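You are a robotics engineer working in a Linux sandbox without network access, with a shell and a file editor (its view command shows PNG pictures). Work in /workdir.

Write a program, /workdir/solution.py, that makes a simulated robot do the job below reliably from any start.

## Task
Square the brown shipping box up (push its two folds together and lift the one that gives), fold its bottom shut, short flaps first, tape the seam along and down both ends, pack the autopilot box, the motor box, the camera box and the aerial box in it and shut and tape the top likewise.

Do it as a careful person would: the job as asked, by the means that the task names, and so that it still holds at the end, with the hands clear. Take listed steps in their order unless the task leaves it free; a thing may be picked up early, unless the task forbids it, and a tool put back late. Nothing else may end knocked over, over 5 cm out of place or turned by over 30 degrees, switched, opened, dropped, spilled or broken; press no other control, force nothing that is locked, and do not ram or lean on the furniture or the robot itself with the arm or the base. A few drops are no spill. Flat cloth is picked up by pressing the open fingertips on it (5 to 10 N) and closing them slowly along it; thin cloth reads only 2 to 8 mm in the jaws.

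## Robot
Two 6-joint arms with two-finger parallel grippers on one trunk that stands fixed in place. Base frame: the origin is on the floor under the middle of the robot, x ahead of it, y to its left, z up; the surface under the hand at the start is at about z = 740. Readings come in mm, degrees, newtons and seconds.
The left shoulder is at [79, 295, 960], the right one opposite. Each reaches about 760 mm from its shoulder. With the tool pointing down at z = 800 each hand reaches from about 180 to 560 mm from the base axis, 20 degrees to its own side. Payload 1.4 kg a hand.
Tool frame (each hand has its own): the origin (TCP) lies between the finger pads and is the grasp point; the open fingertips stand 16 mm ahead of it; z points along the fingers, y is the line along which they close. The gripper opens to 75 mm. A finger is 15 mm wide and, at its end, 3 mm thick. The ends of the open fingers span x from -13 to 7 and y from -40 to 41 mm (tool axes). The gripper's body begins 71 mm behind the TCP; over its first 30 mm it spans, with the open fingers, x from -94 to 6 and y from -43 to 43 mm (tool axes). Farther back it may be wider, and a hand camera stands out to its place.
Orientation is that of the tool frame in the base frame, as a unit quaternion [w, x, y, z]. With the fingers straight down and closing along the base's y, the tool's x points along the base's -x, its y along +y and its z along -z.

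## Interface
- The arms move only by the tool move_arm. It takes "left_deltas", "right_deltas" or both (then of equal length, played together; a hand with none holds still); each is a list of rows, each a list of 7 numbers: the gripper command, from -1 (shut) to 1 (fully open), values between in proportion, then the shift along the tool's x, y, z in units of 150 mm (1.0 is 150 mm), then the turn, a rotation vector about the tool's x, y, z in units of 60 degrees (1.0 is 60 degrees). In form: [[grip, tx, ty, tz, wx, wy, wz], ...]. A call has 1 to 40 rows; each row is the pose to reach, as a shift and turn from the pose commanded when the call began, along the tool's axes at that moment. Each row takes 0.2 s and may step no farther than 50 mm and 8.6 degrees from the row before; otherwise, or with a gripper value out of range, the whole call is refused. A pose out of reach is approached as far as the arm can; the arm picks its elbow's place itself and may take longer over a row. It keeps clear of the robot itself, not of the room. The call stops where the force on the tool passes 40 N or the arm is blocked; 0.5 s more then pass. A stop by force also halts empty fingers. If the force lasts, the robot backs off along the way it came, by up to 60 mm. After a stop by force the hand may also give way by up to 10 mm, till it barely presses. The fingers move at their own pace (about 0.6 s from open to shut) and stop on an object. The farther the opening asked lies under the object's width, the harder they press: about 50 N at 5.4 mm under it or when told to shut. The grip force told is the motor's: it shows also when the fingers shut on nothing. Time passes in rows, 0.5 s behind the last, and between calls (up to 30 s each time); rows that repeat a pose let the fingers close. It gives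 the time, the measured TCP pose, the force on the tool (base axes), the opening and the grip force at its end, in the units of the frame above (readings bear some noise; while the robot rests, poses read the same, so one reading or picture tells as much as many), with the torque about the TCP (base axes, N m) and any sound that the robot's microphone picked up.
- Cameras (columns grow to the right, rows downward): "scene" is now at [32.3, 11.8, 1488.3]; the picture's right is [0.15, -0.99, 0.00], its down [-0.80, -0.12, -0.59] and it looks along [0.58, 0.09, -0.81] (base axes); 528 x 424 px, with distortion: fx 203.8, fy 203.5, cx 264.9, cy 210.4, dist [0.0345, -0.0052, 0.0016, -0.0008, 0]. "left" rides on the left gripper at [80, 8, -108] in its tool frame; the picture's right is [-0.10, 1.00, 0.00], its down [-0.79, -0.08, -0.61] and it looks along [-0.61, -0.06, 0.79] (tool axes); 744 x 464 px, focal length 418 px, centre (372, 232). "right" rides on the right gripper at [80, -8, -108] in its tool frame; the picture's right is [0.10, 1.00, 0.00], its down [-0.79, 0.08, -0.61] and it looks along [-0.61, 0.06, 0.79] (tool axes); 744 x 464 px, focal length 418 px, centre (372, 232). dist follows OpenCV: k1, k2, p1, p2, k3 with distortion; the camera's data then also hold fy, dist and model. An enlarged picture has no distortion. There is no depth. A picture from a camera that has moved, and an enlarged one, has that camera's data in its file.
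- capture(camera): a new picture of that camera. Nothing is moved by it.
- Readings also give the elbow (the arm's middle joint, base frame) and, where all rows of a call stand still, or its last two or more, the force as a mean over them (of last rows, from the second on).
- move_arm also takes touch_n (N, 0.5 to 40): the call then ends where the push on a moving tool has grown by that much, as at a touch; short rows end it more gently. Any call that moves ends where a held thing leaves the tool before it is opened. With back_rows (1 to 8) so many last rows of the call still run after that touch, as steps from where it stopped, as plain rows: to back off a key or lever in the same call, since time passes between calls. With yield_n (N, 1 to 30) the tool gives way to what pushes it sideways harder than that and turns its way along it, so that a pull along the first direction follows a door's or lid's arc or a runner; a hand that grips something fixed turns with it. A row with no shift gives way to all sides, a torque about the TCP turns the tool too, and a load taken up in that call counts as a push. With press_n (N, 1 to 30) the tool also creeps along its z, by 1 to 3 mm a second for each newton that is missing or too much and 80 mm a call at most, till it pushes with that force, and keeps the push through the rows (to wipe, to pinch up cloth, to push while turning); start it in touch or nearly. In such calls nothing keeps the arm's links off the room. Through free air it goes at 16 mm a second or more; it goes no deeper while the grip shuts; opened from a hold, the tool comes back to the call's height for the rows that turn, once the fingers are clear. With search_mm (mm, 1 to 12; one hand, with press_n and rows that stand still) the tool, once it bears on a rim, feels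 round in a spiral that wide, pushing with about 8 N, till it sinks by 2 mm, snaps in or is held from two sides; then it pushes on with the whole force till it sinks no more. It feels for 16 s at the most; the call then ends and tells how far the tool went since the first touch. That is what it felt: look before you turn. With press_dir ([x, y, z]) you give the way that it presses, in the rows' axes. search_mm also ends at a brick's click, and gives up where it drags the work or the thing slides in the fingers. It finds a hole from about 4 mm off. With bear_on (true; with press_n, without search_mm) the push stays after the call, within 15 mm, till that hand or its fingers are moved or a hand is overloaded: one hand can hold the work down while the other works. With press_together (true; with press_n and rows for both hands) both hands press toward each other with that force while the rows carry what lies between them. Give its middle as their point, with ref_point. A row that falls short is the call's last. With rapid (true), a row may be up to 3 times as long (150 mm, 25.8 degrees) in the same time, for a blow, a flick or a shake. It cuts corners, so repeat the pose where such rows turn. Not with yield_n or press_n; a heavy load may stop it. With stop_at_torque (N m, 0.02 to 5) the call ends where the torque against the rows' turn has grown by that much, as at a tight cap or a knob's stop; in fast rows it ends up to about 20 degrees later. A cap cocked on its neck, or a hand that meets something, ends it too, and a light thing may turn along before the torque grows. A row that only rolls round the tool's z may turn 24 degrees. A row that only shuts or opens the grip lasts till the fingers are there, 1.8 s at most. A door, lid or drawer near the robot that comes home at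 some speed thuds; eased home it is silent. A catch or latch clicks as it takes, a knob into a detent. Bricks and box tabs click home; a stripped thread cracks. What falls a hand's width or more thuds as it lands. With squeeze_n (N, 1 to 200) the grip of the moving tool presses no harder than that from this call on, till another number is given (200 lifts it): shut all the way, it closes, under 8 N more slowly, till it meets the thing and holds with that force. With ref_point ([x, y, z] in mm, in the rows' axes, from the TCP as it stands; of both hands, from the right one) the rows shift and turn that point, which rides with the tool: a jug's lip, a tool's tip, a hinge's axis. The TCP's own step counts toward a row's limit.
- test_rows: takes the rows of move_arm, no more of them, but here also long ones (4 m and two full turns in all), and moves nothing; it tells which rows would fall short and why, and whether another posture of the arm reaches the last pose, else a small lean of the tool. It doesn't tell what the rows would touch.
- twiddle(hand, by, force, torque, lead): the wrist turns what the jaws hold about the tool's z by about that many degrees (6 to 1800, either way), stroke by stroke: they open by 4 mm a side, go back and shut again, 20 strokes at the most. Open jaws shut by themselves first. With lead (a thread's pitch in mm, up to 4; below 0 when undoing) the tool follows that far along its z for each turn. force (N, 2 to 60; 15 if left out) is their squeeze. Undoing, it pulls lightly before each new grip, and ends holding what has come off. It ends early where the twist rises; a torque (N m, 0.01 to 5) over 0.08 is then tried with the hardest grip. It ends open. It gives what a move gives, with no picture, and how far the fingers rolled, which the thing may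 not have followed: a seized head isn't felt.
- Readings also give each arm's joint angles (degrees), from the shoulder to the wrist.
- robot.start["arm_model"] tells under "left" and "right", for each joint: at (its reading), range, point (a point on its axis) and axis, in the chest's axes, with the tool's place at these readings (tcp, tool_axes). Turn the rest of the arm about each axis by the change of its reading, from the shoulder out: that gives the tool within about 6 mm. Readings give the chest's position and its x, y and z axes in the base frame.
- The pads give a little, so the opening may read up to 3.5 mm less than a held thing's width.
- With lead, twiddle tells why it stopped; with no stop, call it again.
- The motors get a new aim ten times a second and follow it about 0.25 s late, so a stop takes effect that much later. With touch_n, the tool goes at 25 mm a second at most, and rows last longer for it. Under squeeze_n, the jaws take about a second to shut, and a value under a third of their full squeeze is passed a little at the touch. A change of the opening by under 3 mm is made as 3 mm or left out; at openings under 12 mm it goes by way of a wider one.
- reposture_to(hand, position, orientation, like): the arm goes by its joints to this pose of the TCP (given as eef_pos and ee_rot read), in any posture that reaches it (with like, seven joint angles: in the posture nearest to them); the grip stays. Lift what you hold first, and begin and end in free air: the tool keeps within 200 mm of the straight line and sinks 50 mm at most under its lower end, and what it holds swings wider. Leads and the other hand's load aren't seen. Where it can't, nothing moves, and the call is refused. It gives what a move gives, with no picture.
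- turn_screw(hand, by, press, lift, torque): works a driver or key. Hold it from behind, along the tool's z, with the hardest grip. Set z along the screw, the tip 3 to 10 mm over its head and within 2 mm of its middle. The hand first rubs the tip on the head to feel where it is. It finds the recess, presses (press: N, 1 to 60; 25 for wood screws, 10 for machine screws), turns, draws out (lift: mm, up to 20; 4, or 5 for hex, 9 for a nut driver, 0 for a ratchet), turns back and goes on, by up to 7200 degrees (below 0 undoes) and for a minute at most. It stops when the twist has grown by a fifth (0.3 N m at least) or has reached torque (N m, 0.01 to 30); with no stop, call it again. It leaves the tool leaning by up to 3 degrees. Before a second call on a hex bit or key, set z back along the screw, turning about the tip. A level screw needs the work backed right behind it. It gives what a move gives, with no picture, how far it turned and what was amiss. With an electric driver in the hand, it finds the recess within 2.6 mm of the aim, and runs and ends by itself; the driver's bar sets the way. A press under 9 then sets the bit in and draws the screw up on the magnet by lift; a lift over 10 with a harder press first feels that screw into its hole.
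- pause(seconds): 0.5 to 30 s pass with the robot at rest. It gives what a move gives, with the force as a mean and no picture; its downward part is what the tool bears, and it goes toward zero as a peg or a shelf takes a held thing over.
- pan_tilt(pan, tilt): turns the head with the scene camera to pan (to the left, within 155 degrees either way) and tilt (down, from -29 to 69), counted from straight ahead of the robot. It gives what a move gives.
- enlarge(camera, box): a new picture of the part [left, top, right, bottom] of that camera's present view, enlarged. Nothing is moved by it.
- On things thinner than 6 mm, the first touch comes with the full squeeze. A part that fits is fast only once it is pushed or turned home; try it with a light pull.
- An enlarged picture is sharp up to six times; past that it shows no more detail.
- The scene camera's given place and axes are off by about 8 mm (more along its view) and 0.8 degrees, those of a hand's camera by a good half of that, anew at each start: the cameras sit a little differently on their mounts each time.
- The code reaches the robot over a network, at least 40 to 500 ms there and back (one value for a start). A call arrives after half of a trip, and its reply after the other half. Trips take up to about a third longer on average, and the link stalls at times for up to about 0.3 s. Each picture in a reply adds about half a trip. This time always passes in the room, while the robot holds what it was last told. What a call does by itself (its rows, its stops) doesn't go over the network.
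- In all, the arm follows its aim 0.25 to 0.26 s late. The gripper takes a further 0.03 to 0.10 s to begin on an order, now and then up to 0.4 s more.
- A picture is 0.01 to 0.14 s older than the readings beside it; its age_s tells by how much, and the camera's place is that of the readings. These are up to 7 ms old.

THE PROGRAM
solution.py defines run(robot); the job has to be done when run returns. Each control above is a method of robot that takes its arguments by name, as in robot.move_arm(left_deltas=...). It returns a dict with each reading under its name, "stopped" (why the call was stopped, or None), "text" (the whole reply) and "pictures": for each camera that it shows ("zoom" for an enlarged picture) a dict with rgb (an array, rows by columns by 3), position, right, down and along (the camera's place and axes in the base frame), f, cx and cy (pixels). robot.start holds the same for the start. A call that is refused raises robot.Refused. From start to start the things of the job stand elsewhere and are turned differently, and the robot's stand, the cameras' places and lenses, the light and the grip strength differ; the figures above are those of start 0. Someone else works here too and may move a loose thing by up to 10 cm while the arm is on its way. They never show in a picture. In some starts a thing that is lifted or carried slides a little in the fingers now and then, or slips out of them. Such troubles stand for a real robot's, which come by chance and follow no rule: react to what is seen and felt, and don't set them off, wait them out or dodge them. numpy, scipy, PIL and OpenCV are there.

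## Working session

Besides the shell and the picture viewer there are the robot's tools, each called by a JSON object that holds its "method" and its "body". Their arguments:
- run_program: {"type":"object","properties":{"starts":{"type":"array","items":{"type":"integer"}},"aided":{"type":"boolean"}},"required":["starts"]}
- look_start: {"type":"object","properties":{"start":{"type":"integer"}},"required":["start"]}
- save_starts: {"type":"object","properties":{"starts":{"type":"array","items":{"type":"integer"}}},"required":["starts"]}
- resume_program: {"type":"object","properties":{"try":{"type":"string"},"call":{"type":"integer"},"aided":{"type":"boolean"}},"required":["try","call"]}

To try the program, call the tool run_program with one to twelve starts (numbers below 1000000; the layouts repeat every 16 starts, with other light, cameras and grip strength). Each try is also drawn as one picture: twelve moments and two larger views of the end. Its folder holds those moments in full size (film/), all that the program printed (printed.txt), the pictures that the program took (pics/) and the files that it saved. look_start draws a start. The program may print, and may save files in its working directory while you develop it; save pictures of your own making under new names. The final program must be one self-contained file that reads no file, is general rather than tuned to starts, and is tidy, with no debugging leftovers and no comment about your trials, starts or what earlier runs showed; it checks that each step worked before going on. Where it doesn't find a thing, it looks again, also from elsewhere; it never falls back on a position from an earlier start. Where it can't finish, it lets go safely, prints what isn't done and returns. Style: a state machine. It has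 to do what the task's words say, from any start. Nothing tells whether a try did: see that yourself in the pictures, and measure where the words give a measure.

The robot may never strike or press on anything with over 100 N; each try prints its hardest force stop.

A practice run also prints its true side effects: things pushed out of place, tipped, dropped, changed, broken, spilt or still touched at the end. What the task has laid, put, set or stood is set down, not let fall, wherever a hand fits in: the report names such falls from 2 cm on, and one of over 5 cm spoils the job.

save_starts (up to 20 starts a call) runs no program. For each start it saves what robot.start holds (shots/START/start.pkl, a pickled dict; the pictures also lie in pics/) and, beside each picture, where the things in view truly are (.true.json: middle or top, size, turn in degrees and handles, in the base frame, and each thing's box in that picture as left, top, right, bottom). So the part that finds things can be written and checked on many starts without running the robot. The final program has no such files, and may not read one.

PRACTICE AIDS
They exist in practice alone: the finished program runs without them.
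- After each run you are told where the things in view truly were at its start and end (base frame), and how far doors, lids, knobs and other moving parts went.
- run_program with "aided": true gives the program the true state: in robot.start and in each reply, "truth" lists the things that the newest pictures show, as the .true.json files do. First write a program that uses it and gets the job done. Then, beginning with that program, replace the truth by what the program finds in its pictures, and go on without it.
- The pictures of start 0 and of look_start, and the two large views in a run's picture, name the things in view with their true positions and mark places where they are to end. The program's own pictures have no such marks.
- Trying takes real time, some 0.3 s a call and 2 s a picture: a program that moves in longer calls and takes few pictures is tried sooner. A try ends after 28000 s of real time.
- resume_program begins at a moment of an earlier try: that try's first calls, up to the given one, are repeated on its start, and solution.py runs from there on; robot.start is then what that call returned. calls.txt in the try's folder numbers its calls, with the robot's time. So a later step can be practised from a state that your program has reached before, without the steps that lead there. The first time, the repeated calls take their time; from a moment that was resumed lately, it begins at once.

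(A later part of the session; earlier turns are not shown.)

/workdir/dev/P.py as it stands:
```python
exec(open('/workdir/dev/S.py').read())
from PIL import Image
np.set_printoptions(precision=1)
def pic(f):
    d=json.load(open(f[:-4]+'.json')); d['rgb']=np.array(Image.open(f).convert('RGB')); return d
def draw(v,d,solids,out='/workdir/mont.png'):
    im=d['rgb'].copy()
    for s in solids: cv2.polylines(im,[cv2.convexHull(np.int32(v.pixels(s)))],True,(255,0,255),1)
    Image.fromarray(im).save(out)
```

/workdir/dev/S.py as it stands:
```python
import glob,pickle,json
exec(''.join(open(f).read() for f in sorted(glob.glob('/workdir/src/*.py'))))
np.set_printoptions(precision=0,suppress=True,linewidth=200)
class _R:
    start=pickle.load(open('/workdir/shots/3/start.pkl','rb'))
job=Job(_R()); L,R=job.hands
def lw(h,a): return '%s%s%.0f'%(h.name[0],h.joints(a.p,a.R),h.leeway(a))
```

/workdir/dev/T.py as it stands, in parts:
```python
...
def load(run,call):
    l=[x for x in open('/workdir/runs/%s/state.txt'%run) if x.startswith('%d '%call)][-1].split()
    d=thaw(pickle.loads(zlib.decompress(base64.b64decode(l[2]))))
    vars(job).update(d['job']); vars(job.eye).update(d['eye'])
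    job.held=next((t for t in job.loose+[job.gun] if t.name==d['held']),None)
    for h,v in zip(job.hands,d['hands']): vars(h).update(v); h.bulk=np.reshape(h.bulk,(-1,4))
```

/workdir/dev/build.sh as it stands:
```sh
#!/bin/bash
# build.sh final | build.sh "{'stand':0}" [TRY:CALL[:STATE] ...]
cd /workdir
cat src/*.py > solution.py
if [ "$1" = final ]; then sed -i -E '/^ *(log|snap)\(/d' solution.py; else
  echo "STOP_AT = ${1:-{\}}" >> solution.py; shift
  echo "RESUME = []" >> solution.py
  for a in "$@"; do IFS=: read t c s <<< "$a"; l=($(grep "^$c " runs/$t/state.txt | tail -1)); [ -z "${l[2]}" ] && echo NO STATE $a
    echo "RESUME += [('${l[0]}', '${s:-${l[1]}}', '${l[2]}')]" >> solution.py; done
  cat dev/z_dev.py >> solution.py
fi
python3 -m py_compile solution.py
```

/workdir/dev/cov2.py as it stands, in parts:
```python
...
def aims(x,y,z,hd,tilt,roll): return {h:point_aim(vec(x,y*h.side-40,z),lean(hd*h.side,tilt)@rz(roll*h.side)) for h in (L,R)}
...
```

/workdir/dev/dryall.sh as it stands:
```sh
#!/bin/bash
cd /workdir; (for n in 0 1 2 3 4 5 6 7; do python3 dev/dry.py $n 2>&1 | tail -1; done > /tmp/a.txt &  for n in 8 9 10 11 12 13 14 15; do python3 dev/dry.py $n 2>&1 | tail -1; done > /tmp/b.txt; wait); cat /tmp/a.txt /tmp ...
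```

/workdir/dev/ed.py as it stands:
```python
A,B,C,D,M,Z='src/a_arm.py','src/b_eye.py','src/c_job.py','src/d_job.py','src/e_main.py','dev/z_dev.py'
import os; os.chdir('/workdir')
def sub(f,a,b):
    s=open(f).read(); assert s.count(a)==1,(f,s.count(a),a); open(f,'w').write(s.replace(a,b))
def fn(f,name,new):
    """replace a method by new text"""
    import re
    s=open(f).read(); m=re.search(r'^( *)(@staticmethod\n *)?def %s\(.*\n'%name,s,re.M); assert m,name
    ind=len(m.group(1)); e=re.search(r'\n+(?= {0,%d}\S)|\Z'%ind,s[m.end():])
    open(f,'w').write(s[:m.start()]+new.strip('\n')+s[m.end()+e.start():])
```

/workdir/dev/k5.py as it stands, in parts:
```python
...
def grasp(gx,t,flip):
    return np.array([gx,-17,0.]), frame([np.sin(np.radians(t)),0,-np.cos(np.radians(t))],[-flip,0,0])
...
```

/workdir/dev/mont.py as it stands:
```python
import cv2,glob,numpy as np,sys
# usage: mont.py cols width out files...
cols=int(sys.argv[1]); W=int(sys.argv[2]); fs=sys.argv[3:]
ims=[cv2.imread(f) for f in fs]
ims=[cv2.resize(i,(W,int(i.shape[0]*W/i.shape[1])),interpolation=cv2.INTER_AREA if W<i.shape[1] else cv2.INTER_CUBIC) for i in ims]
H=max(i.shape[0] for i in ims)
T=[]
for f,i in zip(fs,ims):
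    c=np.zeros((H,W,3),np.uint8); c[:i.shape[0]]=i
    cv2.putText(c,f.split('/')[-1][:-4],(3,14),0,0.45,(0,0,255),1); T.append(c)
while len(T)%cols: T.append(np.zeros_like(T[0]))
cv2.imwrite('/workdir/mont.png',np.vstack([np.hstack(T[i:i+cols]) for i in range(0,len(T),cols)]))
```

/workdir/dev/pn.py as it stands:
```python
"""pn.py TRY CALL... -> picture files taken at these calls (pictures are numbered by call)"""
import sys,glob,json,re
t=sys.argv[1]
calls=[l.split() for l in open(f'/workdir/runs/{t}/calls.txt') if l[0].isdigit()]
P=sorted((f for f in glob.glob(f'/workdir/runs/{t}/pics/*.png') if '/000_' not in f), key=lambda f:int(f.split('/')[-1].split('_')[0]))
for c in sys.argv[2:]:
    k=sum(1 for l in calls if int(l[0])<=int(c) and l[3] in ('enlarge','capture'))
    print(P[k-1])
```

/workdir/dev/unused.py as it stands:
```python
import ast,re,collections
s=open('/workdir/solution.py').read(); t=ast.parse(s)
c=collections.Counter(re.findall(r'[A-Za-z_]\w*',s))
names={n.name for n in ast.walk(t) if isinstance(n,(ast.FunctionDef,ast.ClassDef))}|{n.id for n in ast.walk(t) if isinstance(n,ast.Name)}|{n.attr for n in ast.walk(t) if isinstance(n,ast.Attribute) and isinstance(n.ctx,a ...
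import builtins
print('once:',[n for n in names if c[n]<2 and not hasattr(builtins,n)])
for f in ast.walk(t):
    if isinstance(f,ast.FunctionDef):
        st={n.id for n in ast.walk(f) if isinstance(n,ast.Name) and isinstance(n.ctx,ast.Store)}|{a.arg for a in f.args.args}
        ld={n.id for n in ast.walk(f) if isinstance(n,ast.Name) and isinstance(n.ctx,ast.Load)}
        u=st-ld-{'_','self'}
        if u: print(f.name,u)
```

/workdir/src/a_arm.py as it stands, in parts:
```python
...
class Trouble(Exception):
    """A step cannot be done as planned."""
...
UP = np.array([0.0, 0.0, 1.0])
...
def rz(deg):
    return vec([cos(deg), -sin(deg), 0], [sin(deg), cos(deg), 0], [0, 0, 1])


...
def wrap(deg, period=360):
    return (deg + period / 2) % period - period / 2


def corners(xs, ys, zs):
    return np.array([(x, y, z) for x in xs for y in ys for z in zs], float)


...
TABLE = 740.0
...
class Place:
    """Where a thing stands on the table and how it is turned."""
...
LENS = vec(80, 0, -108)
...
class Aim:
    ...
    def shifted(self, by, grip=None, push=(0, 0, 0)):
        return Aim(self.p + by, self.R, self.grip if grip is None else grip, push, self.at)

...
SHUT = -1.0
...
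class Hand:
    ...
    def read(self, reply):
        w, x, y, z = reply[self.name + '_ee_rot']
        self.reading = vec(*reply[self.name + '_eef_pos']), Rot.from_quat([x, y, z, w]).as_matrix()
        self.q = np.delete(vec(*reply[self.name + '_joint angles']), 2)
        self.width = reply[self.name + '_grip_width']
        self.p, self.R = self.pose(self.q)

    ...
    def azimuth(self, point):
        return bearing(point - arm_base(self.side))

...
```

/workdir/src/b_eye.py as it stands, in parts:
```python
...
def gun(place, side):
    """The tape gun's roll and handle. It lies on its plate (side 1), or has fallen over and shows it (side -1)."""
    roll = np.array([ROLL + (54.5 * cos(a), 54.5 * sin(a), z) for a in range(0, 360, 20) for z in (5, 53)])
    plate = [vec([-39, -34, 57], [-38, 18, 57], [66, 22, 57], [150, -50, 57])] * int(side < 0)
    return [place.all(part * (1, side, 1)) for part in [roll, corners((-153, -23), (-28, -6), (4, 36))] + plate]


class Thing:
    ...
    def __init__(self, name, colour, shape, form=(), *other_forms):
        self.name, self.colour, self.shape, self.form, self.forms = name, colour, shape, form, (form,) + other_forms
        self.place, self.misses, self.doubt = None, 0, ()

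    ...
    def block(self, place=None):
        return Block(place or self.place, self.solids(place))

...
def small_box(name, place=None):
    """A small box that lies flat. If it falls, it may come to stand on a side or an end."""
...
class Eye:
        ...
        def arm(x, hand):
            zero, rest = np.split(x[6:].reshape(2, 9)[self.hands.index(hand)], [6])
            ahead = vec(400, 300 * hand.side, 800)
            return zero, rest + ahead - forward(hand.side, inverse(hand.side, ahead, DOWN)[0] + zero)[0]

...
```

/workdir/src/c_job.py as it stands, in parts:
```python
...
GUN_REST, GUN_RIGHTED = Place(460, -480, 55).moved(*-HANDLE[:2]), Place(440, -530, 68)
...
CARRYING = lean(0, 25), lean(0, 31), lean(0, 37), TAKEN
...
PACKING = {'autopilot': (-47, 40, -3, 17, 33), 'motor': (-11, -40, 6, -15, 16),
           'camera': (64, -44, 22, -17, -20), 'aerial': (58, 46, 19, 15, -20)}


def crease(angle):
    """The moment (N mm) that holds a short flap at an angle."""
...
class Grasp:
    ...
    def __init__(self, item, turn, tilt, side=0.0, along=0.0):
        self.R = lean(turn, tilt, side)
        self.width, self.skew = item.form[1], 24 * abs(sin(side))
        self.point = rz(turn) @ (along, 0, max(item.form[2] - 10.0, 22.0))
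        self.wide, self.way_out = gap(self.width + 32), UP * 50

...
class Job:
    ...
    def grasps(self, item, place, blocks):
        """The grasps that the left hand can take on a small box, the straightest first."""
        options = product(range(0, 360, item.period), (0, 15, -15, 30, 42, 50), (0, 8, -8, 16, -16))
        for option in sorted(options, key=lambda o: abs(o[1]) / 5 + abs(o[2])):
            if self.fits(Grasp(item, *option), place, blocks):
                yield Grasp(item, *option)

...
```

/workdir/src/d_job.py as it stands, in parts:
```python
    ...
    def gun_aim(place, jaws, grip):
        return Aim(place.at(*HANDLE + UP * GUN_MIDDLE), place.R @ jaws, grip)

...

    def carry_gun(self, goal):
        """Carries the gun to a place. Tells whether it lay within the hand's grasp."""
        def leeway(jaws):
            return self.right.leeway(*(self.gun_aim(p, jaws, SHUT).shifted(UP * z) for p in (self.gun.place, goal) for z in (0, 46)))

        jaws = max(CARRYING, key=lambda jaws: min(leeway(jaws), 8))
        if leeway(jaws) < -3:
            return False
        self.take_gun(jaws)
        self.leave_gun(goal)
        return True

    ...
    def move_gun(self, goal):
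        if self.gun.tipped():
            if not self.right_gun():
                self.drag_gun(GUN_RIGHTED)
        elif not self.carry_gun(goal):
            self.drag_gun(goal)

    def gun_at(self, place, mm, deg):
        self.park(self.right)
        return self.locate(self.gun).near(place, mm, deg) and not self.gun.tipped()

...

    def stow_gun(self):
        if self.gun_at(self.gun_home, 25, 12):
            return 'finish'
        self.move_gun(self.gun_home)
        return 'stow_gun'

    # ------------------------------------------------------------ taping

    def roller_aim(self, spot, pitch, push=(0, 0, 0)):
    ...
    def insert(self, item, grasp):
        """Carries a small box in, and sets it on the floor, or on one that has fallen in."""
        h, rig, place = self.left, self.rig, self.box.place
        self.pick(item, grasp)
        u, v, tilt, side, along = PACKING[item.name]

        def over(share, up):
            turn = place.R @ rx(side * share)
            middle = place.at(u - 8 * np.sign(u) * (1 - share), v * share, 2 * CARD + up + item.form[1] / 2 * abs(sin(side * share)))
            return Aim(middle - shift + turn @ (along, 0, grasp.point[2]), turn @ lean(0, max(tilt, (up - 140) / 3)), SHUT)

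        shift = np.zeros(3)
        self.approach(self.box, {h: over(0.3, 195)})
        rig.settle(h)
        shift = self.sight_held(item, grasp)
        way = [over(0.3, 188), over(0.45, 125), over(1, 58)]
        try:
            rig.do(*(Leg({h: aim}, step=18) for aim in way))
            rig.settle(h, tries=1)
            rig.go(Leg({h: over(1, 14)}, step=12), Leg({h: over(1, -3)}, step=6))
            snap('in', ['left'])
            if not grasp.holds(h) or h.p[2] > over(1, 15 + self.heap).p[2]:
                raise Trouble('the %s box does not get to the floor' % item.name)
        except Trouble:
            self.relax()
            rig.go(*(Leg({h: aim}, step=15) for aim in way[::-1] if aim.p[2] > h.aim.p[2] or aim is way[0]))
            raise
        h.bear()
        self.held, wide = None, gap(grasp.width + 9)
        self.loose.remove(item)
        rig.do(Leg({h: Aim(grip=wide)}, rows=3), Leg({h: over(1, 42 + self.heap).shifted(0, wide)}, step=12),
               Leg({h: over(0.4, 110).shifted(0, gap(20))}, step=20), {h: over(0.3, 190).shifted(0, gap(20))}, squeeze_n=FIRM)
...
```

```bash
cd /workdir; F=$(python3 dev/pn.py 113_start535 57 59 67 70 82 85); echo $F; python3 dev/mont.py 3 640 $F; ls runs/113_start535/film
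```

```text
/workdir/runs/113_start535/pics/069_zoom.png /workdir/runs/113_start535/pics/072_left.png /workdir/runs/113_start535/pics/082_zoom.png /workdir/runs/113_start535/pics/086_left.png /workdir/runs/113_start535/pics/101_zoom.png /workdir/runs/113_start535/pics/105_left.png
00_0s.png
01_46s.png
02_88s.png
03_145s.png
04_231s.png
05_364s.png
06_512s.png
07_703s.png
08_865s.png
09_1068s.png
10_1257s.png
11_1481s.png
```

View /workdir/mont.png

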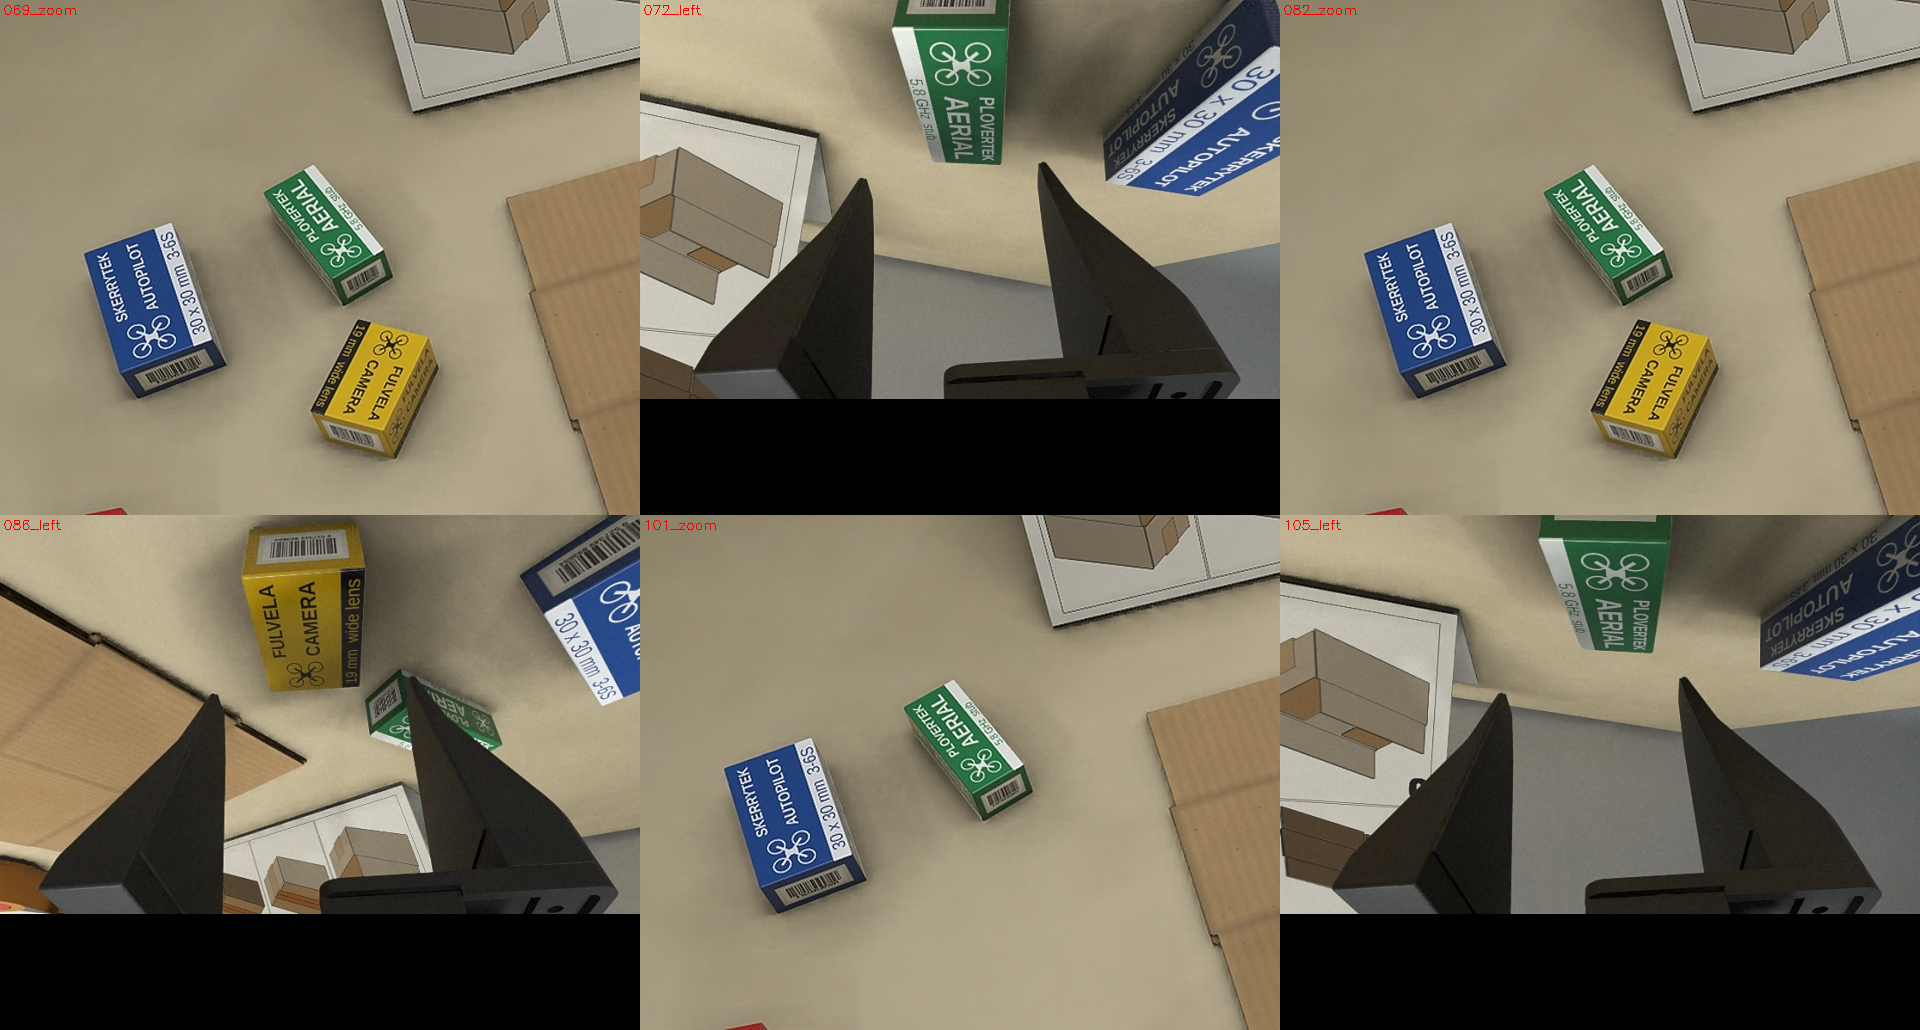

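```bash
cd /workdir; cat > /tmp/g5.py <<'E'
exec(open('/workdir/dev/P.py').read())
P={'autopilot':Place(574,237,15),'camera':Place(491,109,153),'aerial':Place(611,132,28)}
it={n:small_box(n,p) for n,p in P.items()}
a=it['aerial']
bl=[it['autopilot'].block(),it['camera'].block()]
for g in islice(job.grasps(a,a.place,bl),8):
    aim=g.aim(a.place,g.wide); half=18.75*(1+g.wide)
    tips=aim.p+corners((-13,7),(-half-3,half+3),(16,))@aim.R.T
    print('side %.0f'%np.degrees(np.arcsin(g.skew/24)),'tilt %.0f'%np.degrees(np.arccos(-aim.R[2,2])),'lowest tip %.1f'%(tips[:,2].min()-TABLE),'lens %.0f'%((aim.p+aim.R@LENS)[2]-TABLE))
E
python3 /tmp/g5.py; awk '$1>=347 && $1<=420 {printf "%s:%s:%s ", $1, $2, substr($4,1,3)}' runs/113_start536/calls.txt; ls runs/113_start536/film
```

```text
side 8 tilt 31 lowest tip -0.3 lens 75
side 16 tilt 34 lowest tip -4.9 lens 73
347:491.1:pau 348:492.4:mov 349:498.3:mov 350:498.4:enl 351:498.5:enl 352:500.9:mov 353:501.0:cap 354:502.4:mov 355:503.2:mov 356:506.4:mov 357:507.5:mov 358:513.5:mov 359:513.6:enl 360:514.4:mov 361:514.5:enl 362:517.0:mov 363:517.8:mov 364:519.8:mov 365:520.9:mov 366:524.1:mov 367:525.2:mov 368:526.2:mov 369:532.6:mov 370:534.2:mov 371:536.2:mov 372:538.6:mov 373:538.6:enl 374:538.8:enl 375:539.3:enl 376:541.8:mov 377:541.8:cap 378:543.3:mov 379:544.0:mov 380:544.8:mov 381:548.1:mov 382:549.3:mov 383:555.3:mov 384:555.4:enl 385:556.2:mov 386:557.0:mov 387:557.0:enl 388:559.4:mov 389:560.2:mov 390:562.1:mov 391:565.5:mov 392:570.5:mov 393:570.6:enl 394:570.7:enl 395:576.1:mov 396:576.9:mov 397:577.0:cap 398:578.4:mov 399:581.6:mov 400:582.7:mov 401:588.0:mov 402:589.5:mov 403:590.5:mov 404:592.6:mov 405:597.9:mov 406:597.9:enl 407:598.2:enl 408:603.3:mov 409:603.4:cap 410:604.8:mov 411:608.0:mov 412:609.1:mov 413:613.2:mov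 414:613.2:enl 415:614.1:mov 416:615.0:mov 417:615.1:enl 418:617.5:mov 419:618.3:mov 420:620.2:mov 00_0s.png
01_36s.png
02_76s.png
03_118s.png
04_172s.png
05_243s.png
06_302s.png
07_422s.png
08_588s.png
09_729s.png
10_857s.png
11_967s.png
```

```bash
cd /workdir; F=$(python3 dev/pn.py 113_start536 350 353 361 373 377 387 393); echo $F; python3 dev/mont.py 4 480 $F
```

```text
/workdir/runs/113_start536/pics/392_zoom.png /workdir/runs/113_start536/pics/395_left.png /workdir/runs/113_start536/pics/403_zoom.png /workdir/runs/113_start536/pics/416_zoom.png /workdir/runs/113_start536/pics/420_left.png /workdir/runs/113_start536/pics/431_zoom.png /workdir/runs/113_start536/pics/437_zoom.png
```

View /workdir/mont.png

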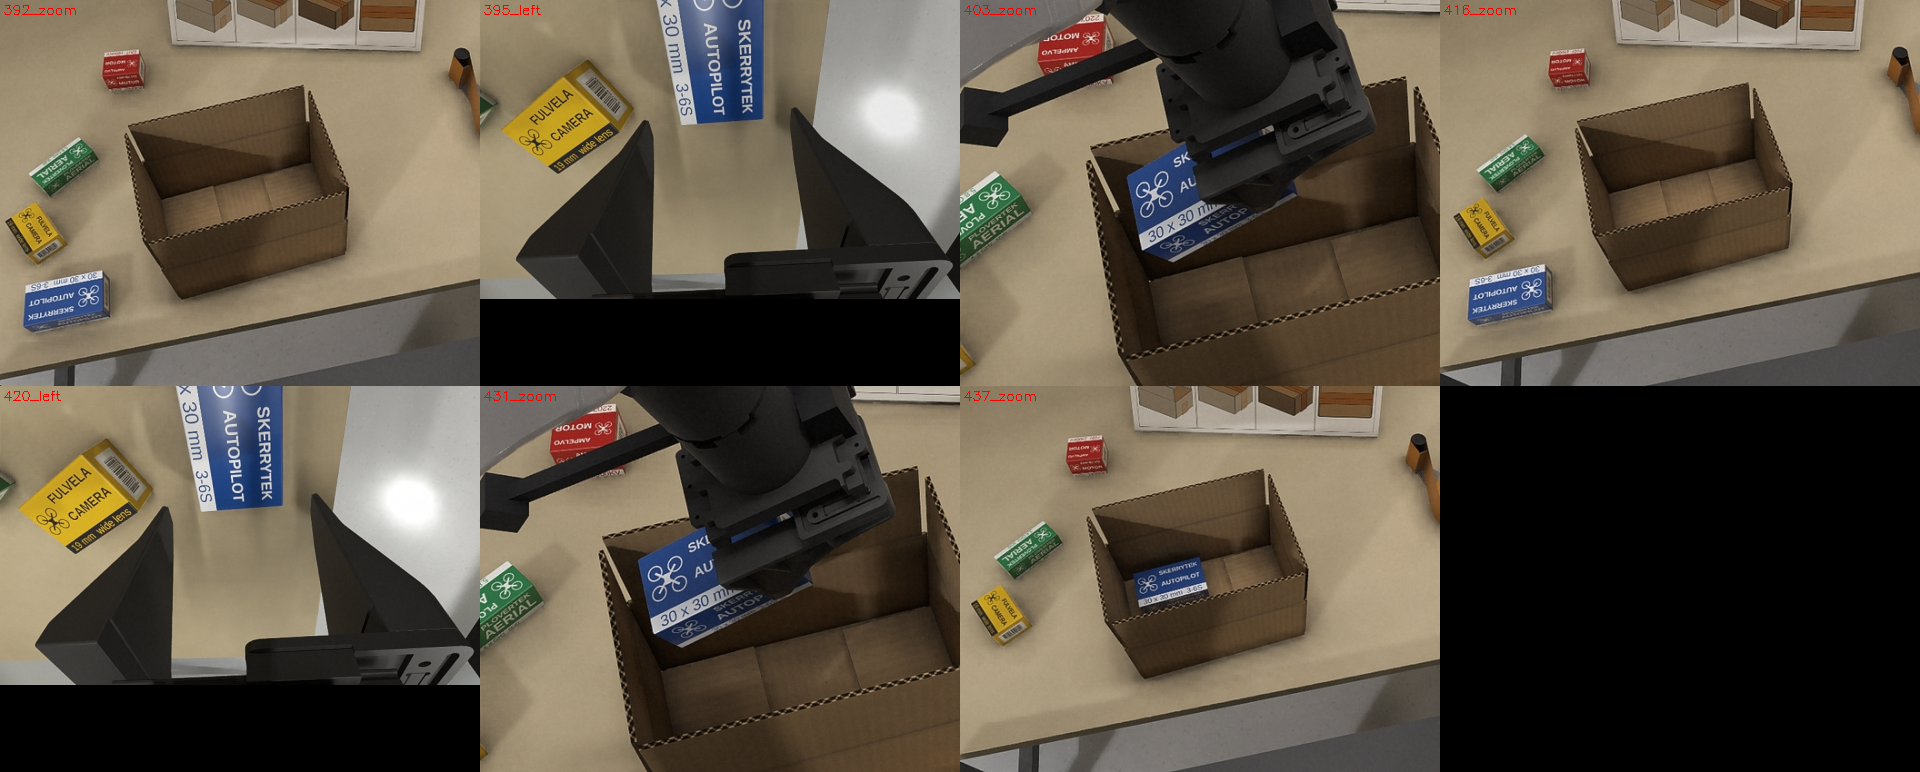

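```bash
cd /workdir; cat > /tmp/e.py <<'E'
exec(open('/workdir/dev/ed.py').read())
sub(C,"self.point = rz(turn) @ (along, 0, max(item.form[2] - 10.0, 22.0))","self.point = rz(turn) @ (along, 0, max(item.form[2] - 10.0, 22 + 0.8 * self.skew))")
sub(B,"""    Its misses count the tries to take it from where it lies. Its doubt holds the forms that it may have since it was touched.\"\"\"""",
"""    Its misses count the tries to take it from where it lies, its jams those to pack it that did not get it down.
    Its doubt holds the forms that it may have since it was touched.\"\"\"""")
sub(B,"self.place, self.misses, self.doubt = None, 0, ()","self.place, self.misses, self.jams, self.doubt = None, 0, 0, ()")
sub(C,"""           'camera': (64, -44, 22, -17, -20), 'aerial': (58, 46, 19, 15, -20)}
""","""           'camera': (64, -44, 22, -17, -20), 'aerial': (58, 46, 19, 15, -20)}
# How much nearer to the middle of the big box each further try to pack one aims.
NUDGES = (0, 0), (5, 0), (2, 6), (-5, 2)
""")
sub(D,"""        u, v, tilt, side, along = PACKING[item.name]

        def over""","""        u, v, tilt, side, along = PACKING[item.name]
        u, v = (u, v) - np.sign((u, v)) * NUDGES[item.jams % len(NUDGES)]

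        def over""")
sub(D,"""                raise Trouble('the %s box does not get to the floor' % item.name)
""","""                item.jams += 1
                raise Trouble('the %s box does not get to the floor' % item.name)
""")
sub(D,'''    def carry_gun(self, goal):
        """Carries the gun to a place. Tells whether it lay within the hand's grasp."""
        def leeway(jaws):
            return self.right.leeway(*(self.gun_aim(p, jaws, SHUT).shifted(UP * z) for p in (self.gun.place, goal) for z in (0, 46)))

        jaws = max(CARRYING, key=lambda jaws: min(leeway(jaws), 8))
        if leeway(jaws) < -3:
''','''    def gun_leeway(self, jaws, *places):
        return self.right.leeway(*(self.gun_aim(place, jaws, SHUT).shifted(UP * z) for place in places for z in (0, 46)))

    def carry_gun(self, goal):
        """Carries the gun to a place. Tells whether it lay within the hand's grasp."""
        jaws = max(CARRYING, key=lambda jaws: min(self.gun_leeway(jaws, self.gun.place, goal), 8))
        if self.gun_leeway(jaws, self.gun.place, goal) < -3:
''')
sub(D,'''    def stow_gun(self):
        if self.gun_at(self.gun_home, 25, 12):
            return 'finish'
        self.move_gun(self.gun_home)
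''','''    def stow_gun(self):
        """Lays the gun back where it lay: at the edge of the reach, a little nearer and more in line with the arm."""
        home, out = self.gun_home, self.right.azimuth(self.gun_home.p)
        if self.gun_at(home, 32, 21):
            return 'finish'
        goals = [Place(*(home.p - rz(out) @ (k, 0, 0))[:2], home.yaw + np.clip(wrap(out - home.yaw), -k, k)) for k in (0, 5, 10, 14)]
        self.move_gun(max(goals, key=lambda goal: min(-1, max(self.gun_leeway(jaws, goal) for jaws in CARRYING))))
''')
E
python3 /tmp/e.py; cat > /tmp/g6.py <<'E'
exec(open('/workdir/dev/P.py').read())
homes=pickle.load(open('/workdir/dev/homes.pkl','rb'))
job.gun_at=lambda *a:False
for s,h in sorted(homes.items(),key=lambda kv:kv[0]%16):
    job.gun_home=Place(*h)
    def mv(goal):
        k=np.linalg.norm(goal.p-job.gun_home.p)
        if k: print(s%16,s,'k %.0f turn %.0f'%(k,goal.yaw-h[2]),np.array([job.gun_leeway(j,GUN_REST,goal) for j in CARRYING]))
    job.move_gun=mv
    job.stow_gun()
E
python3 /tmp/g6.py; python3 /tmp/g5.py; dev/build.sh "{}" && timeout 500 dev/dryall.sh 2>&1 | tail -16 | tr '\n' ';'
```

```text
7 503 k 5 turn -5 [-4.5 -1.7  1.1 -1.7]
7 535 k 10 turn -10 [-5.1 -2.   1.  -5.3]
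11 507 k 14 turn -14 [-5.2 -2.5  0.1 -2.2]
11 539 k 14 turn -14 [-4.8 -1.9  0.9 -2.7]
side 8 tilt 31 lowest tip 2.3 lens 78
side 16 tilt 34 lowest tip 0.4 lens 79
0 cpu10 t832 c4 d2 p7 finish ;1 cpu10 t840 c5 d3 p5 finish ;2 cpu10 t822 c5 d2 p5 finish ;3 cpu10 t810 c4 d2 p6 finish ;4 cpu9 t767 c3 d2 p5 finish ;5 cpu10 t799 c3 d2 p6 finish ;6 cpu10 t823 c5 d2 p5 finish ;7 cpu10 t820 c4 d2 p6 finish ;8 cpu9 t771 c2 d2 p6 finish ;9 cpu10 t826 c5 d2 p5 finish ;10 cpu10 t805 c4 d3 p5 finish ;11 cpu10 t822 c5 d2 p5 finish ;12 cpu9 t748 c2 d2 p5 finish ;13 cpu10 t830 c4 d2 p7 finish ;14 cpu10 t829 c4 d2 p6 finish ;15 cpu10 t812 c4 d2 p6 finish ;
```

```bash
cd /workdir; dev/build.sh final; python3 dev/unused.py; awk '{ if (length($0) > m) m = length($0) } END { print m }' solution.py; cp solution.py bak/solution_114.py; cp -r src bak/src_0955
```

```text
once: []
137
```

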